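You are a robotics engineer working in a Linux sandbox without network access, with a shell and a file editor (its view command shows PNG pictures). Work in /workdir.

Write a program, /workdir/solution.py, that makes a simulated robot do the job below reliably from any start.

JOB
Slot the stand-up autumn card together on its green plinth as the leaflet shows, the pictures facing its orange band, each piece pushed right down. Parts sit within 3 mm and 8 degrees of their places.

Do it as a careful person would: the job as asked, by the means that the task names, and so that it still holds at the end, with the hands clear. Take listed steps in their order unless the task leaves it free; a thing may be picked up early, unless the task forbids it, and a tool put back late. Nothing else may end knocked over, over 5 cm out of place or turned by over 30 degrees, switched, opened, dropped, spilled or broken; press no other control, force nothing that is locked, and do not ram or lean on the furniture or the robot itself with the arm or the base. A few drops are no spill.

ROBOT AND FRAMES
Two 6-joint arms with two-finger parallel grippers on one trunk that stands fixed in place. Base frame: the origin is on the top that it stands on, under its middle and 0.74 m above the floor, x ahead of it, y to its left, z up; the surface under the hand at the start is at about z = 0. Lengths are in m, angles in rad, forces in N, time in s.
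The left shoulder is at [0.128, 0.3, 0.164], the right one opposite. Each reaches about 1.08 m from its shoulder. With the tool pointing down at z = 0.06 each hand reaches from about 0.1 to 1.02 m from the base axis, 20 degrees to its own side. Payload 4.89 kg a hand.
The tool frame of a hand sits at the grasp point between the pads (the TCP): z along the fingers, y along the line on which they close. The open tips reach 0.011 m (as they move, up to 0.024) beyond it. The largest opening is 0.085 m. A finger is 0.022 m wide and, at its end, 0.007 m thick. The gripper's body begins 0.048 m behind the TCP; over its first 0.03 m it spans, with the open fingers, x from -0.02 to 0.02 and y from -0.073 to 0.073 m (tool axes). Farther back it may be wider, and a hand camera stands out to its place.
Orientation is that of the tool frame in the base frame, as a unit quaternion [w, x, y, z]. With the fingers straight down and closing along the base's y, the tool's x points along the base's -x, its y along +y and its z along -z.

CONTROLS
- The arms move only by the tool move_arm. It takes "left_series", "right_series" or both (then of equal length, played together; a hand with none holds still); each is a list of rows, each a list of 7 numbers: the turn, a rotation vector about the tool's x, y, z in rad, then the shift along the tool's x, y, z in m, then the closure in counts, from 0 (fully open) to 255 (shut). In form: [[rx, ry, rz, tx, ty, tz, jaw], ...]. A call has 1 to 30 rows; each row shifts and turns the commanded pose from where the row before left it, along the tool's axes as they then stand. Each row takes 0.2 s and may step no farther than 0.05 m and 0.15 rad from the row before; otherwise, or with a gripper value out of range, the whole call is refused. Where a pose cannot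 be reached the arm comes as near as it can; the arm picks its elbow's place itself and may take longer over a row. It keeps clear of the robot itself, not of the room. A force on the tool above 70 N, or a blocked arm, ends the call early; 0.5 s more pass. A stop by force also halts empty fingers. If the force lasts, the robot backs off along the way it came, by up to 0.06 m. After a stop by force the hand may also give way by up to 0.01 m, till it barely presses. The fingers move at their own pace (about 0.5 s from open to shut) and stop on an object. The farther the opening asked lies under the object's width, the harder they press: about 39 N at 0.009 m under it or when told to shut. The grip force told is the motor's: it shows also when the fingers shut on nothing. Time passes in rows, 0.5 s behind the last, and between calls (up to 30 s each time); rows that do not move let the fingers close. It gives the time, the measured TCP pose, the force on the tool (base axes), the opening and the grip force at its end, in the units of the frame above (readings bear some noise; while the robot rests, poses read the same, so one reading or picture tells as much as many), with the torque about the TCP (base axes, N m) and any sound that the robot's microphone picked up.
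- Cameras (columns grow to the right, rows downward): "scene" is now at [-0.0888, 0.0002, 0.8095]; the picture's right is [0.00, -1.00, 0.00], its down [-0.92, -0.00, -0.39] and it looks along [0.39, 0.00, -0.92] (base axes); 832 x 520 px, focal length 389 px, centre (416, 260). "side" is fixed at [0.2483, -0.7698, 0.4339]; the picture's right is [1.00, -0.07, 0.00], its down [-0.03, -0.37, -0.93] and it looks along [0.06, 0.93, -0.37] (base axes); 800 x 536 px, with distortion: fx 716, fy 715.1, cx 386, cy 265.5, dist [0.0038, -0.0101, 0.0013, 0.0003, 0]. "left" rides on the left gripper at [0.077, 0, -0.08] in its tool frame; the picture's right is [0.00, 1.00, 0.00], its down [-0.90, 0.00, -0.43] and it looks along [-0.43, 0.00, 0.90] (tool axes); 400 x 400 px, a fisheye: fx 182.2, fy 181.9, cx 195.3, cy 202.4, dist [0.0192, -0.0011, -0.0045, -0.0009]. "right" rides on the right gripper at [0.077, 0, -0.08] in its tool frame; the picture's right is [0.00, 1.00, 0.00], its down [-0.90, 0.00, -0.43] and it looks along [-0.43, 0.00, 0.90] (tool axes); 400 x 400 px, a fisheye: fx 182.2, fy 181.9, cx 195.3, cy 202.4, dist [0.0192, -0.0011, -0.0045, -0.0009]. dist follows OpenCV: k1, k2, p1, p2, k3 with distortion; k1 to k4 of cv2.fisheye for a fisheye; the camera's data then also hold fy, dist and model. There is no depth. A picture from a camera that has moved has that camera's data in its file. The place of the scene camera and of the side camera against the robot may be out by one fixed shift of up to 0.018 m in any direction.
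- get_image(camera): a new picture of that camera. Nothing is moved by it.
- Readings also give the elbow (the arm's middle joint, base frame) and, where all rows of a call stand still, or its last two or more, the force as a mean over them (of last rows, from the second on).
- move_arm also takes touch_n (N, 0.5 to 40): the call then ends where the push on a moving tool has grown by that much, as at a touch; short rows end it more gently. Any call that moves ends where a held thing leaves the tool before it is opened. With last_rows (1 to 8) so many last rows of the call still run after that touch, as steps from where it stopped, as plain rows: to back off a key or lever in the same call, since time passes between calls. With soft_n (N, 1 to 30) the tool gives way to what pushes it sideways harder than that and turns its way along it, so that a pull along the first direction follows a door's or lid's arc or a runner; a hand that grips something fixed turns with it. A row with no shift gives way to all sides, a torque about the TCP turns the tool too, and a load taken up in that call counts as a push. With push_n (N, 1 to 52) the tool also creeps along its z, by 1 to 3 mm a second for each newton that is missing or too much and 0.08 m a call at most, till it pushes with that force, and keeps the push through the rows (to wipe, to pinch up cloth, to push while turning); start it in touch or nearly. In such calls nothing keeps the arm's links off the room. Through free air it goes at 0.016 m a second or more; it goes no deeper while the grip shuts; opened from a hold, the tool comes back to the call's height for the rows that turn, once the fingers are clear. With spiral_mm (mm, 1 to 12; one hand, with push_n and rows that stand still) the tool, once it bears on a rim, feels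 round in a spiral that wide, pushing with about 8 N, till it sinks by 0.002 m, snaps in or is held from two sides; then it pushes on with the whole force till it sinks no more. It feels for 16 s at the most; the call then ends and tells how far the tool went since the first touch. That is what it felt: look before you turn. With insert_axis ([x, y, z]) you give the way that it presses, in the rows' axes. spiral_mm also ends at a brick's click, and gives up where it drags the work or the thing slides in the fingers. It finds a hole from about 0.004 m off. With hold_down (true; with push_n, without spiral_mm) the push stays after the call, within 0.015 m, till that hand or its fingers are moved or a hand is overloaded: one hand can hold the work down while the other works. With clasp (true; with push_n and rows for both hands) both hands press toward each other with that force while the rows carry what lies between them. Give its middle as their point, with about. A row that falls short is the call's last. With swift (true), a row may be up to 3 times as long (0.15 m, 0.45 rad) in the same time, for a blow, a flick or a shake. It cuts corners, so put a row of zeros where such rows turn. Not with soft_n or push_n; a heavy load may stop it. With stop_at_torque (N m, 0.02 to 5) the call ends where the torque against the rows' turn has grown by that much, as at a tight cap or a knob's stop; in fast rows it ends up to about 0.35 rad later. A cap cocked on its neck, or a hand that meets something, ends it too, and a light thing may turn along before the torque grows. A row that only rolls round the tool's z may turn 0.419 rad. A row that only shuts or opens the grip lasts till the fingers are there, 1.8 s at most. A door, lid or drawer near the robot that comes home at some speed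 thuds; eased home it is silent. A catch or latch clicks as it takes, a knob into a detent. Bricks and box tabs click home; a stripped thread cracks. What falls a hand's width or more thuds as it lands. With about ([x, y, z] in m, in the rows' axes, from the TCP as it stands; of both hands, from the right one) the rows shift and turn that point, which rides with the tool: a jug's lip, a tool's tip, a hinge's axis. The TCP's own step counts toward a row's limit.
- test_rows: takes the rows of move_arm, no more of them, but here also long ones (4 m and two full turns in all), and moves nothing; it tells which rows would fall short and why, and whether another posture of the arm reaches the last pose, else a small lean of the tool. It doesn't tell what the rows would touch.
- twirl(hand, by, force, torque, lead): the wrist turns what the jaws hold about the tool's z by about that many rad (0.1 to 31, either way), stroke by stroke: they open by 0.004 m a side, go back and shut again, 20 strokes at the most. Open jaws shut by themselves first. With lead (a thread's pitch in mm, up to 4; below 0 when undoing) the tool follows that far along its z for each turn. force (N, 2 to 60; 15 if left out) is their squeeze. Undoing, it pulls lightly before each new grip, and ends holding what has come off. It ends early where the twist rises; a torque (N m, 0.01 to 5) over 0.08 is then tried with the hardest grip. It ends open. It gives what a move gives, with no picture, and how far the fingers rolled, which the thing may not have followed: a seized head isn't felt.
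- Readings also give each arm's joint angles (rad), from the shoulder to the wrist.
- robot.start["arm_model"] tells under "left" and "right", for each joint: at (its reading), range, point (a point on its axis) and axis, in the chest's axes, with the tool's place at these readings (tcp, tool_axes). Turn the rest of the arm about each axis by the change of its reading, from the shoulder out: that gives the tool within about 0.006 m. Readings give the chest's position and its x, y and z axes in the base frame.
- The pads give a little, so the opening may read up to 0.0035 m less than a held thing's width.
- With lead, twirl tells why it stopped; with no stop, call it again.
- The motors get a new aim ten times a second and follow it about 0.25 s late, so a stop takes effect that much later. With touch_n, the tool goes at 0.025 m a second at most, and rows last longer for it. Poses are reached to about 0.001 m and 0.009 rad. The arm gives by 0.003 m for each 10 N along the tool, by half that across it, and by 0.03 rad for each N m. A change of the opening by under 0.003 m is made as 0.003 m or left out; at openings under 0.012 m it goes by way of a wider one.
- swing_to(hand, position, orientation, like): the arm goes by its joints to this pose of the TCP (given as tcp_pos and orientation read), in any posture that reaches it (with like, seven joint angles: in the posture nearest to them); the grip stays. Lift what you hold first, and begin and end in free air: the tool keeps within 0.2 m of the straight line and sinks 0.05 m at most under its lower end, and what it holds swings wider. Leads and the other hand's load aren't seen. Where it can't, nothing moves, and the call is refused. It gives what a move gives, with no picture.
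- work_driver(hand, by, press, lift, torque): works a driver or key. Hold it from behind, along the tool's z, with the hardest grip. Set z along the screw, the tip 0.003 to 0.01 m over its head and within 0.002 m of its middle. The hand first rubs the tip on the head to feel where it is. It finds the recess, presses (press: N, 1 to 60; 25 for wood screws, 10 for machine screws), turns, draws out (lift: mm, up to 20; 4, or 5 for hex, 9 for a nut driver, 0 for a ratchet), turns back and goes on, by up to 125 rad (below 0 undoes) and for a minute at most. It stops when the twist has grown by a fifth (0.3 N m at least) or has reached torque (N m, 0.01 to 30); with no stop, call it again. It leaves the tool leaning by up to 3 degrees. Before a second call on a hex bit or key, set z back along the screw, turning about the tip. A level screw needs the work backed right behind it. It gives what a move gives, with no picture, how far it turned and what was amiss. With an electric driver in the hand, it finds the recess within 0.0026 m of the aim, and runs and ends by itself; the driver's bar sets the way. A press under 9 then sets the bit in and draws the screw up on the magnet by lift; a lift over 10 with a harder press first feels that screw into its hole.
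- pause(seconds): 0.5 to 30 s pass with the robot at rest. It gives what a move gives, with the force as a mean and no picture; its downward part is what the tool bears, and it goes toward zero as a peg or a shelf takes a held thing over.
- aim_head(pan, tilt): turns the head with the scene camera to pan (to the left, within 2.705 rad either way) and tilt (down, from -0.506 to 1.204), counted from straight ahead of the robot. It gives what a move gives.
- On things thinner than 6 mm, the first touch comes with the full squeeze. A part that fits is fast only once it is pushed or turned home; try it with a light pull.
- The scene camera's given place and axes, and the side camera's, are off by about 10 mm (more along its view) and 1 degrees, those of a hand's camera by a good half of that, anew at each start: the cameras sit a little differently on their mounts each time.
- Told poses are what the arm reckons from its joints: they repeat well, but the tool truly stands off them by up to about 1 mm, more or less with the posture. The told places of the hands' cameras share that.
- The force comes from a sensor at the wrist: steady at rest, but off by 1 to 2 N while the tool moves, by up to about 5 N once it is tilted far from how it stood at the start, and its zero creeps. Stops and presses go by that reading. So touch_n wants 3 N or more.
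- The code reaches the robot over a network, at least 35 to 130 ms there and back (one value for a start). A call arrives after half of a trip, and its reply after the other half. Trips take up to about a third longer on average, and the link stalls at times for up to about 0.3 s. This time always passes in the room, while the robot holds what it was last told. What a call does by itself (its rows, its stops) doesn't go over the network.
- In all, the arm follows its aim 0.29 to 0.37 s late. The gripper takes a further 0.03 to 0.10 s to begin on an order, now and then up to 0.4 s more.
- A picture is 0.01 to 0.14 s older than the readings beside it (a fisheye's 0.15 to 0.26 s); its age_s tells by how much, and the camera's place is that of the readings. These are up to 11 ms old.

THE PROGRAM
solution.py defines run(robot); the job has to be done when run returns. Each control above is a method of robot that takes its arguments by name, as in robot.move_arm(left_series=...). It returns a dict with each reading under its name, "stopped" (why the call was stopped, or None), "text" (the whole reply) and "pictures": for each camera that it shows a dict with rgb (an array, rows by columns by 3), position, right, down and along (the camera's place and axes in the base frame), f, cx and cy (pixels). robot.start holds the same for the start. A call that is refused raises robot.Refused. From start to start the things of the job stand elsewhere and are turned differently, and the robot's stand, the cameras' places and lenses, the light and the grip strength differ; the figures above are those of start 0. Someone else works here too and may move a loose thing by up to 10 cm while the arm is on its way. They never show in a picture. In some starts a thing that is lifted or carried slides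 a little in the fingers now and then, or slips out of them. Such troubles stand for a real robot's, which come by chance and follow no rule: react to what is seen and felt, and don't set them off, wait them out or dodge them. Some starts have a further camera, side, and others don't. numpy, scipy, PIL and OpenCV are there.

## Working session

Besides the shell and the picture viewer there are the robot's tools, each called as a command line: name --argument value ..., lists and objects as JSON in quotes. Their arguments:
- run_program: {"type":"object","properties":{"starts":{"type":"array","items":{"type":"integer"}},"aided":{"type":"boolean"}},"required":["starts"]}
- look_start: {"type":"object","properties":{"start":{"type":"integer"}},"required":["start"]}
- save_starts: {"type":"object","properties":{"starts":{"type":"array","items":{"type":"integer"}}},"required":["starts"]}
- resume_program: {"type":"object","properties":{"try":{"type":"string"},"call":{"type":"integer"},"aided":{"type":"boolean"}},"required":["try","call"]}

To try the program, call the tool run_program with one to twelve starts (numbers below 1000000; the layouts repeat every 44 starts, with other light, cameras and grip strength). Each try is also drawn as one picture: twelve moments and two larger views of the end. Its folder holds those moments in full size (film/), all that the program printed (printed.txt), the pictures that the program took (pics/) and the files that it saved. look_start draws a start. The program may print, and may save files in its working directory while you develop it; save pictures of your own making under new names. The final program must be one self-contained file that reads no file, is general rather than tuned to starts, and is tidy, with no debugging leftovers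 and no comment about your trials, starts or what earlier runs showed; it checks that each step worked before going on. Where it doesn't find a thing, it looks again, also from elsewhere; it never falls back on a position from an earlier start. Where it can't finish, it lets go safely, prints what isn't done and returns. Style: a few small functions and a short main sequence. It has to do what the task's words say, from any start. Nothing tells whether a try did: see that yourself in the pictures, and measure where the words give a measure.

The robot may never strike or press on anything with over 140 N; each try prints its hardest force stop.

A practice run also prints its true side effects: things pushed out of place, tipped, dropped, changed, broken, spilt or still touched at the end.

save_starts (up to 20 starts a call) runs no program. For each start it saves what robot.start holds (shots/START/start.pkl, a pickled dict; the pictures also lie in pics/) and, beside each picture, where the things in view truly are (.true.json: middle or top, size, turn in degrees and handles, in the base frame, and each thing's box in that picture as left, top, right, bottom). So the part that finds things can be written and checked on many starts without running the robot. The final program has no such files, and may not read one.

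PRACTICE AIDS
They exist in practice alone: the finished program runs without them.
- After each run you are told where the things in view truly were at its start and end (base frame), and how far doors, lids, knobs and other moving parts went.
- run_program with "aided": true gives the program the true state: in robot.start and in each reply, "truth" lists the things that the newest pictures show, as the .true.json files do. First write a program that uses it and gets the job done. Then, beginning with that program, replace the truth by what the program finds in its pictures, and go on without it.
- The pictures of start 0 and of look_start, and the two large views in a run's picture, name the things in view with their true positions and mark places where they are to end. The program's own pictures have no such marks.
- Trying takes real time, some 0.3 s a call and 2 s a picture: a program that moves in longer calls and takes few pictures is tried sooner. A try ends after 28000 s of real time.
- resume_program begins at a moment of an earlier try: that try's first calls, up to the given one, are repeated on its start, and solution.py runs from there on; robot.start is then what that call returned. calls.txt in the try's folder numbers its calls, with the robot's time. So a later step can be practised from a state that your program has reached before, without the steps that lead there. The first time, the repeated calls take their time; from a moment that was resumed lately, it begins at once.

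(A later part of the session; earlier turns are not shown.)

View /workdir/shots/0/pics/000_scene.png

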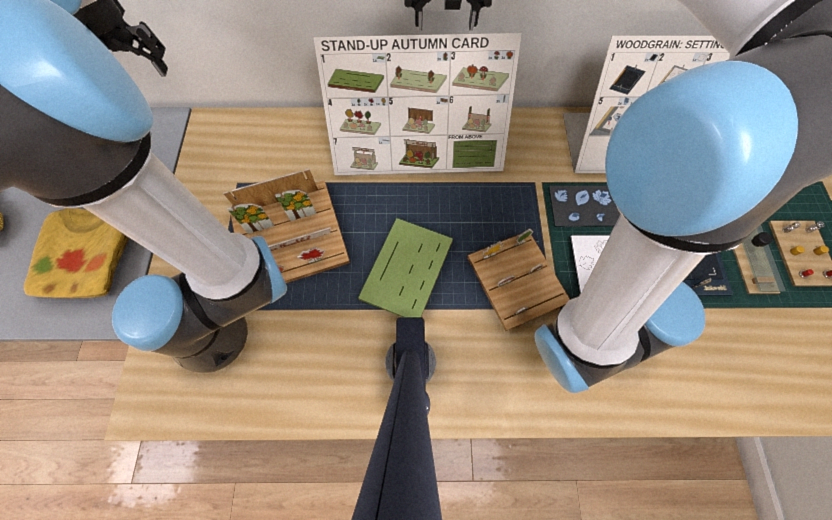

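```bash
cd /workdir && python3 -c "
import json,glob,pickle
for s in range(48):
    th={}
    for f in glob.glob(f'shots/{s}/pics/*.true.json'):
        for t in json.load(open(f))['things']:
            th[(t['name'],tuple(t['centre']))]=t
    d=pickle.load(open(f'shots/{s}/start.pkl','rb'))
    print(s, list(d['pictures']), d['left_tcp_pos'], d['right_tcp_pos'], d['chest position'], d.get('head pan, tilt'), d['pictures']['scene']['position'], d['pictures']['scene']['rgb'].shape, d['pictures']['scene']['f'])
    if s<5:
      for k in sorted(th): t=th[k]; print('   ',t['name'],t['centre'],t['size'],t['yaw'],t['tilt'])
"
python3 -c "
import pickle
d=pickle.load(open('/workdir/shots/1/start.pkl','rb'))
print(d['text'])
for c,p in d['pictures'].items(): print(c,{a:(b if a!='rgb' else b.shape) for a,b in p.items()})
print(d['arm_model'])
"
```

```text
0 ['scene', 'right', 'left', 'side'] [0.5498, 0.5439, 0.2403] [0.5574, -0.0658, 0.3355] [-0.0, 0.0002, 0.164] [0.003, 1.168] [-8.880e-02  2.000e-04  8.095e-01] (520, 832, 3) 389.0
    acorn cut-out [0.104, -0.231, 0.029] [0.028, 0.003, 0.048] -67.0 0
    acorn cut-out [0.198, -0.274, 0.029] [0.028, 0.003, 0.048] -67.0 0
    folded yellow t-shirt [0.257, 0.735, 0.031] [0.189, 0.229, 0.021] -89.0 0
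    folded yellow t-shirt [0.26, 0.739, 0.01] [0.189, 0.229, 0.021] -91.0 0
    green beech leaf cut-out [0.262, -0.247, 0.047] [0.035, 0.003, 0.084] -67.0 0
    green slotted plinth [0.208, 0.008, 0.007] [0.21, 0.14, 0.014] -22.0 0
    greeting banner [0.265, 0.273, 0.02] [0.196, 0.003, 0.03] -71.0 0
    large slotted holder [0.293, 0.283, 0.008] [0.23, 0.224, 0.015] -71.0 0
    leaflet [0.56, -0.019, 0.133] [0.42, 0.193, 0.265] -88.0 0
    pumpkin cut-out [0.194, 0.296, 0.031] [0.046, 0.003, 0.053] -71.0 0
    red maple leaf cut-out [0.223, 0.211, 0.044] [0.057, 0.003, 0.077] -71.0 0
    toadstool cut-out [0.168, -0.204, 0.031] [0.039, 0.003, 0.052] -67.0 0
    tree panel [0.306, 0.346, 0.063] [0.061, 0.003, 0.116] -71.0 2
    tree panel [0.338, 0.252, 0.063] [0.061, 0.003, 0.116] -71.0 2
    woodgrain backdrop [0.378, 0.313, 0.053] [0.19, 0.003, 0.095] -71.0 0
    yellow birch leaf cut-out [0.233, -0.177, 0.046] [0.05, 0.003, 0.082] -67.0 0
1 ['scene', 'right', 'left', 'side'] [0.3499, 0.9002, 0.2754] [0.3842, 0.0575, 0.3113] [0.0001, -0.0001, 0.1639] None [0.4013 0.5563 1.0496] (520, 832, 3) 693.0
    acorn cut-out [0.228, 0.151, 0.029] [0.028, 0.003, 0.048] -87.0 0
    acorn cut-out [0.302, 0.079, 0.029] [0.028, 0.003, 0.048] -87.0 0
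    blue birch mask [0.446, -0.018, 0.016] [0.033, 0.034, 0.017] -65.0 0
    blue large acorn mask [0.388, -0.038, 0.016] [0.023, 0.022, 0.017] -105.0 0
    folded yellow t-shirt [0.307, 1.085, 0.031] [0.189, 0.229, 0.021] -89.0 0
    green beech leaf cut-out [0.372, 0.083, 0.047] [0.035, 0.003, 0.084] -87.0 0
    green slotted plinth [0.235, 0.352, 0.007] [0.21, 0.14, 0.014] 93.0 0
    greeting banner [0.207, 0.647, 0.02] [0.196, 0.003, 0.03] -113.0 0
    pumpkin cut-out [0.17, 0.712, 0.031] [0.046, 0.003, 0.053] -113.0 0
    red maple leaf cut-out [0.135, 0.629, 0.044] [0.057, 0.003, 0.077] -113.0 0
    small slotted holder [0.3, 0.119, 0.008] [0.156, 0.184, 0.015] -87.0 0
    toadstool cut-out [0.298, 0.155, 0.031] [0.039, 0.003, 0.052] -87.0 0
    tree panel [0.247, 0.581, 0.063] [0.061, 0.003, 0.116] -113.0 2
    tree panel [0.286, 0.673, 0.063] [0.061, 0.003, 0.116] -113.0 2
    woodgrain backdrop [0.318, 0.599, 0.053] [0.19, 0.003, 0.095] -113.0 0
    yellow birch leaf cut-out [0.368, 0.159, 0.046] [0.05, 0.003, 0.082] -87.0 0
2 ['scene', 'right', 'left', 'side'] [0.5767, 0.2966, 0.3393] [0.6153, -0.2682, 0.3163] [0.0, 0.0002, 0.1642] None [ 0.212  -0.1215  1.085 ] (520, 832, 3) 530.8
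    acorn cut-out [0.223, -0.25, 0.029] [0.028, 0.003, 0.048] -84.0 0
    acorn cut-out [0.3, -0.319, 0.029] [0.028, 0.003, 0.048] -84.0 0
    blue beech mask [0.44, -0.466, 0.016] [0.034, 0.037, 0.017] -80.0 0
    blue birch mask [0.446, -0.418, 0.016] [0.033, 0.034, 0.017] -65.0 0
    blue large acorn mask [0.388, -0.438, 0.016] [0.023, 0.022, 0.017] -105.0 0
    green beech leaf cut-out [0.37, -0.311, 0.047] [0.035, 0.003, 0.084] -84.0 0
    green slotted plinth [0.332, -0.052, 0.007] [0.21, 0.14, 0.014] -172.0 0
    greeting banner [0.153, 0.207, 0.02] [0.196, 0.003, 0.03] -90.0 0
    leaflet [0.609, -0.024, 0.133] [0.42, 0.193, 0.265] -91.0 0
    pumpkin cut-out [0.093, 0.251, 0.031] [0.046, 0.003, 0.053] -90.0 0
    red maple leaf cut-out [0.094, 0.161, 0.044] [0.057, 0.003, 0.077] -90.0 0
    toadstool cut-out [0.292, -0.243, 0.031] [0.039, 0.003, 0.052] -84.0 0
    tree panel [0.215, 0.163, 0.063] [0.061, 0.003, 0.116] -90.0 2
    tree panel [0.215, 0.263, 0.063] [0.061, 0.003, 0.116] -90.0 2
    woodgrain backdrop [0.273, 0.208, 0.053] [0.19, 0.003, 0.095] -90.0 0
    yellow birch leaf cut-out [0.362, -0.236, 0.046] [0.05, 0.003, 0.082] -84.0 0
3 ['scene', 'right', 'left', 'side'] [0.663, 0.3566, 0.277] [0.5466, -0.1263, 0.2432] [-0.0, -0.0001, 0.1641] None [-0.049   0.0031  1.026 ] (520, 832, 3) 550.0
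    acorn cut-out [0.299, -0.224, 0.029] [0.028, 0.003, 0.048] -103.0 0
    acorn cut-out [0.35, -0.314, 0.029] [0.028, 0.003, 0.048] -103.0 0
    blue birch mask [0.446, -0.418, 0.016] [0.033, 0.034, 0.017] -65.0 0
    blue large acorn mask [0.388, -0.438, 0.016] [0.023, 0.022, 0.017] -105.0 0
    green beech leaf cut-out [0.419, -0.329, 0.047] [0.035, 0.003, 0.084] -103.0 0
    green slotted plinth [0.22, -0.027, 0.007] [0.21, 0.14, 0.014] -39.0 0
    greeting banner [0.297, 0.263, 0.02] [0.196, 0.003, 0.03] -105.0 0
    leaflet [0.613, -0.043, 0.133] [0.42, 0.193, 0.265] -91.0 0
    pumpkin cut-out [0.251, 0.322, 0.031] [0.046, 0.003, 0.053] -105.0 0
    red maple leaf cut-out [0.227, 0.235, 0.044] [0.057, 0.003, 0.077] -105.0 0
    small slotted holder [0.359, -0.275, 0.008] [0.156, 0.184, 0.015] -103.0 0
    toadstool cut-out [0.367, -0.24, 0.031] [0.039, 0.003, 0.052] -103.0 0
    tree panel [0.345, 0.203, 0.063] [0.061, 0.003, 0.116] -105.0 2
    tree panel [0.371, 0.3, 0.063] [0.061, 0.003, 0.116] -105.0 2
    woodgrain backdrop [0.413, 0.231, 0.053] [0.19, 0.003, 0.095] -105.0 0
    yellow birch leaf cut-out [0.435, -0.255, 0.046] [0.05, 0.003, 0.082] -103.0 0
4 ['scene', 'right', 'left', 'side'] [0.4246, 0.5524, 0.2863] [0.4736, 0.0279, 0.252] [-0.0, 0.0, 0.164] None [0.4288 0.3943 0.9992] (520, 832, 3) 546.8
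    acorn cut-out [0.137, -0.177, 0.029] [0.028, 0.003, 0.048] -67.0 0
    acorn cut-out [0.231, -0.219, 0.029] [0.028, 0.003, 0.048] -67.0 0
    folded yellow t-shirt [0.307, 0.785, 0.031] [0.189, 0.229, 0.021] -89.0 0
    folded yellow t-shirt [0.31, 0.789, 0.01] [0.189, 0.229, 0.021] -91.0 0
    green beech leaf cut-out [0.295, -0.191, 0.047] [0.035, 0.003, 0.084] -67.0 0
    green slotted plinth [0.182, 0.036, 0.007] [0.21, 0.14, 0.014] -10.0 0
    greeting banner [0.288, 0.326, 0.02] [0.196, 0.003, 0.03] -67.0 0
    large slotted holder [0.316, 0.338, 0.008] [0.23, 0.224, 0.015] -67.0 0
    leaflet [0.478, -0.043, 0.133] [0.42, 0.193, 0.265] -94.0 0
    pumpkin cut-out [0.215, 0.345, 0.031] [0.046, 0.003, 0.053] -67.0 0
    red maple leaf cut-out [0.25, 0.262, 0.044] [0.057, 0.003, 0.077] -67.0 0
    toadstool cut-out [0.201, -0.149, 0.031] [0.039, 0.003, 0.052] -67.0 0
    tree panel [0.324, 0.401, 0.063] [0.061, 0.003, 0.116] -67.0 2
    tree panel [0.362, 0.309, 0.063] [0.061, 0.003, 0.116] -67.0 2
    woodgrain backdrop [0.399, 0.373, 0.053] [0.19, 0.003, 0.095] -67.0 0
    yellow birch leaf cut-out [0.266, -0.121, 0.046] [0.05, 0.003, 0.082] -67.0 0
5 ['scene', 'right', 'left', 'side'] [0.6067, 0.3142, 0.2937] [0.6342, -0.1752, 0.2626] [0.0001, 0.0001, 0.1641] None [ 0.4109 -0.2742  1.012 ] (520, 832, 3) 512.6
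6 ['scene', 'right', 'left', 'side'] [0.4518, 0.4381, 0.3007] [0.4742, 0.0158, 0.2893] [0.0001, -0.0002, 0.1639] None [-0.0778  0.2665  1.3006] (520, 832, 3) 714.3
7 ['scene', 'right', 'left', 'side'] [0.6163, 0.3842, 0.3385] [0.5347, -0.1723, 0.3064] [0.0001, -0.0, 0.1641] None [0.1509 0.0061 1.1148] (520, 832, 3) 478.2
8 ['scene', 'right', 'left', 'side'] [0.3509, 0.887, 0.2959] [0.4736, 0.0333, 0.2512] [0.0001, -0.0, 0.164] None [0.5314 0.3544 1.046 ] (520, 832, 3) 568.3
9 ['scene', 'right', 'left', 'side'] [0.5962, 0.3274, 0.3477] [0.5317, -0.1794, 0.3093] [-0.0001, 0.0002, 0.164] None [ 0.0989 -0.0511  1.0452] (520, 832, 3) 479.0
10 ['scene', 'right', 'left', 'side'] [0.6192, 0.474, 0.2393] [0.4742, 0.0218, 0.3076] [-0.0, -0.0, 0.164] None [0.3717 0.0302 1.1058] (520, 832, 3) 617.5
11 ['scene', 'right', 'left', 'side'] [0.5829, 0.1915, 0.3084] [0.6557, -0.3261, 0.3156] [0.0002, -0.0, 0.164] [0.087, 1.197] [-0.0921  0.0059  0.8075] (520, 832, 3) 431.9
12 ['scene', 'right', 'left', 'side'] [0.6754, 0.4081, 0.2806] [0.6306, -0.1698, 0.2894] [0.0, -0.0, 0.1641] None [ 0.3407 -0.065   1.1398] (520, 832, 3) 427.5
13 ['scene', 'right', 'left', 'side'] [0.5099, 0.4346, 0.329] [0.5873, -0.1379, 0.2765] [0.0001, 0.0, 0.1641] None [ 0.0869 -0.0258  1.0289] (520, 832, 3) 421.9
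14 ['scene', 'right', 'left', 'side'] [0.5626, 0.4393, 0.2605] [0.5552, -0.0801, 0.2864] [-0.0001, -0.0, 0.1641] None [-0.0539  0.0114  1.0224] (520, 832, 3) 572.3
15 ['scene', 'right', 'left', 'side'] [0.6343, 0.2774, 0.313] [0.5692, -0.3078, 0.2548] [0.0, 0.0002, 0.164] None [0.0665 0.0159 1.0537] (520, 832, 3) 437.1
16 ['scene', 'right', 'left', 'side'] [0.4574, 0.6533, 0.3147] [0.4722, 0.0464, 0.2886] [0.0001, -0.0002, 0.164] [0.099, 1.145] [-0.0868  0.0073  0.8112] (520, 832, 3) 394.8
17 ['scene', 'right', 'left', 'side'] [0.5267, 0.4023, 0.2787] [0.5524, -0.0965, 0.3016] [-0.0, -0.0, 0.164] None [0.3118 0.0921 1.0495] (520, 832, 3) 482.9
18 ['scene', 'right', 'left', 'side'] [0.3511, 0.8878, 0.2716] [0.4726, 0.045, 0.2841] [-0.0002, 0.0, 0.1641] None [0.3432 0.3697 1.4532] (520, 832, 3) 714.3
19 ['scene', 'right', 'left', 'side'] [0.6086, 0.2319, 0.3106] [0.6007, -0.1687, 0.3251] [-0.0001, 0.0, 0.164] None [-0.0543  0.0592  0.9668] (520, 832, 3) 519.7
20 ['scene', 'right', 'left', 'side'] [0.6508, 0.3017, 0.317] [0.5349, -0.1682, 0.2634] [-0.0001, -0.0001, 0.164] None [ 0.1082 -0.0303  1.0287] (520, 832, 3) 550.6
21 ['scene', 'right', 'left', 'side'] [0.5773, 0.257, 0.2727] [0.5252, -0.197, 0.3032] [0.0, 0.0001, 0.1641] None [-0.0655 -0.0609  0.9737] (520, 832, 3) 642.6
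22 ['scene', 'right', 'left', 'side'] [0.5217, 0.2064, 0.2464] [0.5864, -0.3214, 0.3335] [0.0, 0.0001, 0.1639] None [ 0.1536 -0.013   1.0203] (520, 832, 3) 525.3
23 ['scene', 'right', 'left', 'side'] [0.5576, 0.2669, 0.2416] [0.5209, -0.21, 0.2541] [-0.0, 0.0001, 0.1639] None [-0.057  -0.0276  1.0153] (520, 832, 3) 704.6
24 ['scene', 'right', 'left', 'side'] [0.49, 0.2727, 0.3103] [0.5472, -0.1235, 0.3444] [-0.0, 0.0001, 0.1639] None [ 0.0988 -0.053   0.9969] (520, 832, 3) 571.5
25 ['scene', 'right', 'left', 'side'] [0.5269, 0.4458, 0.247] [0.5583, -0.0553, 0.3057] [-0.0, -0.0001, 0.1639] None [ 3.9900e-02 -1.0000e-04  1.0395e+00] (520, 832, 3) 572.1
26 ['scene', 'right', 'left', 'side'] [0.5835, 0.2499, 0.2683] [0.4463, -0.1628, 0.2429] [-0.0, -0.0001, 0.164] [-0.215, 1.155] [-0.089  -0.0155  0.8105] (520, 832, 3) 408.8
27 ['scene', 'right', 'left', 'side'] [0.5203, 0.2091, 0.3353] [0.6841, -0.3287, 0.2416] [-0.0001, -0.0, 0.164] None [0.0446 0.057  1.0576] (520, 832, 3) 498.2
28 ['scene', 'right', 'left', 'side'] [0.4948, 0.2642, 0.3242] [0.59, -0.1768, 0.3066] [-0.0001, -0.0, 0.164] None [ 0.1011 -0.0054  0.9766] (520, 832, 3) 564.9
29 ['scene', 'right', 'left', 'side'] [0.5595, 0.2344, 0.2411] [0.5398, -0.1531, 0.2455] [-0.0001, 0.0002, 0.1638] None [0.4323 0.1427 1.016 ] (520, 832, 3) 635.1
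30 ['scene', 'right', 'left', 'side'] [0.3218, 0.7864, 0.2649] [0.4741, 0.0264, 0.2399] [0.0, -0.0, 0.1639] None [-0.0022  0.0076  1.0683] (520, 832, 3) 516.7
31 ['scene', 'right', 'left', 'side'] [0.54, 0.299, 0.2476] [0.6167, -0.2436, 0.2753] [-0.0, 0.0001, 0.164] None [-0.0494 -0.0339  0.9758] (520, 832, 3) 675.8
32 ['scene', 'right', 'left', 'side'] [0.5837, 0.1963, 0.3423] [0.5898, -0.3424, 0.304] [0.0, -0.0, 0.1641] None [-0.0944  0.0966  1.0018] (520, 832, 3) 407.1
33 ['scene', 'right', 'left', 'side'] [0.6617, 0.3905, 0.3057] [0.5221, -0.2069, 0.2576] [0.0001, -0.0001, 0.1638] None [-0.0453  0.0377  1.0971] (520, 832, 3) 473.7
34 ['scene', 'right', 'left', 'side'] [0.5625, 0.3344, 0.3191] [0.5446, -0.1336, 0.3135] [0.0, 0.0001, 0.164] None [-0.0017 -0.0109  1.0474] (520, 832, 3) 532.3
35 ['scene', 'right', 'left', 'side'] [0.6225, 0.3802, 0.3442] [0.6603, -0.1908, 0.2568] [-0.0, -0.0002, 0.1641] None [ 0.2776 -0.0406  1.0891] (520, 832, 3) 437.9
36 ['scene', 'right', 'left', 'side'] [0.5325, 0.1783, 0.2527] [0.6088, -0.1944, 0.3001] [-0.0, 0.0001, 0.164] None [ 0.0961 -0.0342  0.996 ] (520, 832, 3) 506.7
37 ['scene', 'right', 'left', 'side'] [0.4725, 0.4651, 0.2508] [0.4743, -0.0305, 0.3464] [-0.0, 0.0001, 0.1641] None [0.0407 0.0531 1.0199] (520, 832, 3) 714.3
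38 ['scene', 'right', 'left', 'side'] [0.485, 0.5041, 0.2525] [0.3878, 0.0164, 0.3369] [0.0001, -0.0, 0.1642] None [-9.0000e-04 -7.8300e-02  1.0001e+00] (520, 832, 3) 444.7
39 ['scene', 'right', 'left', 'side'] [0.5765, 0.2841, 0.2517] [0.6001, -0.1533, 0.3157] [0.0001, 0.0001, 0.164] None [ 0.038  -0.0953  1.0028] (520, 832, 3) 638.0
40 ['scene', 'right', 'left', 'side'] [0.5567, 0.4137, 0.3238] [0.5503, -0.1046, 0.2948] [0.0001, -0.0002, 0.164] None [ 0.0816 -0.1537  1.0397] (520, 832, 3) 585.8
41 ['scene', 'right', 'left', 'side'] [0.615, 0.4536, 0.2654] [0.5507, -0.108, 0.2921] [-0.0, 0.0002, 0.164] None [0.0178 0.046  1.0764] (520, 832, 3) 529.2
42 ['scene', 'right', 'left', 'side'] [0.6455, 0.4234, 0.3021] [0.6359, -0.1814, 0.2889] [-0.0001, 0.0001, 0.1639] None [0.0266 0.0561 1.0686] (520, 832, 3) 574.0
43 ['scene', 'right', 'left', 'side'] [0.5051, 0.244, 0.2615] [0.5852, -0.1912, 0.3329] [-0.0, 0.0, 0.1642] None [0.0796 0.088  0.9754] (520, 832, 3) 480.4
44 ['scene', 'right', 'left', 'side'] [0.5818, 0.5545, 0.3092] [0.4736, -0.0355, 0.3468] [-0.0, -0.0001, 0.1641] [0.23, 1.129] [-0.0867  0.0171  0.8124] (520, 832, 3) 427.8
45 ['scene', 'right', 'left', 'side'] [0.3492, 0.8993, 0.2843] [0.4691, 0.0706, 0.2639] [0.0001, 0.0, 0.1642] [0.527, 0.998] [-0.0841  0.044   0.8232] (520, 832, 3) 385.7
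46 ['scene', 'right', 'left', 'side'] [0.5013, 0.252, 0.278] [0.5241, -0.201, 0.3466] [0.0001, 0.0001, 0.1642] None [ 0.0522 -0.2895  0.9842] (520, 832, 3) 599.3
47 ['scene', 'right', 'left', 'side'] [0.5339, 0.2912, 0.3179] [0.5497, -0.1114, 0.2425] [-0.0002, -0.0001, 0.1639] None [0.1017 0.2275 0.9728] (520, 832, 3) 532.3
clock: 0.0
left_tcp_pos: [0.3499, 0.9002, 0.2754]
left_orientation: [0.001, 0.0, 1.0, 0.0]
left_contact_force: [0.0, 0.0, 0.0]
left_wrist_torque: [0.0, 0.0, 0.0]
left_grip_width: 0.0852
left_gripper_force: 0.2
left_joint angles: [-1.269, 0.138, 0.0, 1.607, 1.745, 1.571, -1.269]
left_elbow: [0.0838, 0.4741, 0.585]
right_tcp_pos: [0.3842, 0.0575, 0.3113]
right_orientation: [0.0, 0.0, 1.0, 0.0]
right_contact_force: [0.0, 0.0, 0.0]
right_wrist_torque: [0.0, 0.0, 0.0]
right_grip_width: 0.0852
right_gripper_force: 0.1
right_joint angles: [0.74, 0.166, 0.0, 1.48, 1.648, 1.571, 0.74]
right_elbow: [0.1068, -0.3669, 0.583]
chest position: [0.0001, -0.0001, 0.1639]
chest axes: [[1.0, 0.0, 0.0], [0.0, 1.0, 0.0], [0.0, 0.0, 1.0]]
scene {'position': array([0.4013, 0.5563, 1.0496]), 'right': array([-0.4683,  0.8836,  0.    ]), 'down': array([ 0.8586,  0.4551, -0.2359]), 'along': array([-0.2084, -0.1105, -0.9718]), 'f': 693.0, 'cx': 416.0, 'cy': 260.0, 'age_s': 0.057, 'rgb': (520, 832, 3)}
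right {'position': array([0.3072, 0.0569, 0.3905]), 'right': array([ 2.e-04,  1.e+00, -7.e-04]), 'down': array([9.022e-01, 1.000e-04, 4.313e-01]), 'along': array([ 4.313e-01, -7.000e-04, -9.022e-01]), 'f': 182.2, 'cx': 195.3, 'cy': 202.4, 'fy': 181.9, 'dist': array([ 0.0192, -0.0011, -0.0045, -0.0009]), 'model': 'fisheye', 'age_s': 0.212, 'rgb': (400, 400, 3)}
left {'position': array([0.2727, 0.9002, 0.3553]), 'right': array([-2.0e-04,  1.0e+00, -1.2e-03]), 'down': array([9.021e-01, 7.000e-04, 4.316e-01]), 'along': array([ 0.4316, -0.001 , -0.9021]), 'f': 182.2, 'cx': 195.3, 'cy': 202.4, 'fy': 181.9, 'dist': array([ 0.0192, -0.0011, -0.0045, -0.0009]), 'model': 'fisheye', 'age_s': 0.223, 'rgb': (400, 400, 3)}
side {'position': array([-0.3488, -0.3599,  1.4818]), 'right': array([ 0.8152, -0.5791,  0.    ]), 'down': array([-0.4545, -0.6398, -0.6198]), 'along': array([ 0.3589,  0.5053, -0.7848]), 'f': 740.0, 'cx': 386.0, 'cy': 265.5, 'fy': 739.2, 'dist': array([ 0.0038, -0.0101,  0.0013,  0.0003,  0.    ]), 'model': 'radial', 'age_s': 0.07, 'rgb': (536, 800, 3)}
{'left': {'at': [-1.26938, 0.13771, 0.0, 1.60675, 1.74481, 1.56992, -1.2692], 'range': [[-2.96706, 2.96706], [-1.65806, 1.95477], [0.0, 0.0], [0.03491, 2.86234], [-1.15192, 4.76475], [-2.96706, 2.96706], [-3.05433, 3.05433]], 'point': [[0.06, 0.42, 0.0], [0.1918, 0.379, 0.0], [0.1918, 0.379, 0.0], [0.084, 0.4736, 0.421], [0.1986, 0.8423, 0.3533], [0.3199, 0.8046, 0.3533], [0.3497, 0.9001, 0.2533]], 'axis': [[0.0, 0.0, -1.0], [-0.9549, 0.2968, 0.0], [0.0, 0.0, 0.0], [-0.9549, 0.2968, 0.0], [0.9549, -0.2968, 0.0], [0.2968, 0.9549, 0.0003], [-0.0009, 0.0, 1.0]], 'slides': [False, False, False, False, False, False, False], 'tcp': [0.3498, 0.9001, 0.1113], 'tool_axes': [[-1.0, -0.0001, -0.0009], [-0.0001, 1.0, 0.0], [0.0009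, 0.0, -1.0]]}, 'right': {'at': [0.74002, 0.1665, 0.0, 1.48039, 1.64759, 1.57097, 0.74002], 'range': [[-2.96706, 2.96706], [-1.65806, 1.95477], [0.0, 0.0], [0.03491, 2.86234], [-1.15192, 4.76475], [-2.96706, 2.96706], [-3.05433, 3.05433]], 'point': [[0.06, -0.42, 0.0], [-0.0331, -0.3181, 0.0], [-0.0331, -0.3181, 0.0], [0.1073, -0.3673, 0.4192], [0.3959, -0.1037, 0.3893], [0.3103, -0.01, 0.3893], [0.3842, 0.0575, 0.2894]], 'axis': [[0.0, 0.0, 1.0], [-0.6744, 0.7384, 0.0], [0.0, 0.0, 0.0], [-0.6744, 0.7384, 0.0], [0.6744, -0.7384, 0.0], [-0.7384, -0.6744, -0.0007], [0.0006, 0.0004, -1.0]], 'slides': [False, False, False, False, False, False, False], 'tcp': [0.3842, 0.0576, 0.1474], 'tool_axes': [[-1.0, -0.0001, -0.0006], [-0.0001, 1.0, 0.0004], [0.0006, 0.0004, -1.0]]}}
```

```bash
cd /workdir && mkdir -p work && cat > work/montage.py <<'EOF'
import sys
from PIL import Image, ImageDraw
def montage(files,out,cols=3,w=None,labels=None):
    ims=[Image.open(f).convert('RGB') if isinstance(f,str) else f for f in files]
    if w: ims=[i.resize((w,int(i.height*w/i.width)),Image.LANCZOS) for i in ims]
    W=max(i.width for i in ims);H=max(i.height for i in ims)
    rows=(len(ims)+cols-1)//cols
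    M=Image.new('RGB',(W*cols,H*rows))
    d=ImageDraw.Draw(M)
    for k,i in enumerate(ims):
        M.paste(i,((k%cols)*W,(k//cols)*H))
        if labels: d.text(((k%cols)*W+4,(k//cols)*H+4),str(labels[k]),fill=(255,255,0),stroke_width=1,stroke_fill=(0,0,0))
    M.save(out)
if __name__=='__main__':
    montage(sys.argv[4:],sys.argv[1],int(sys.argv[2]),int(sys.argv[3]) or None,[f.split('/')[-1] for f in sys.argv[4:]])
EOF
python3 -c "
import sys; sys.path.insert(0,'work')
from montage import montage
for k in range(4):
    ss=list(range(k*12,k*12+12))
    montage([f'shots/{s}/pics/000_scene.png' for s in ss],f'work/scene{k}.png',3,660,ss)
    montage([f'shots/{s}/pics/000_side.png' for s in ss],f'work/side{k}.png',3,660,ss)
"
```

```text
(no output)
```

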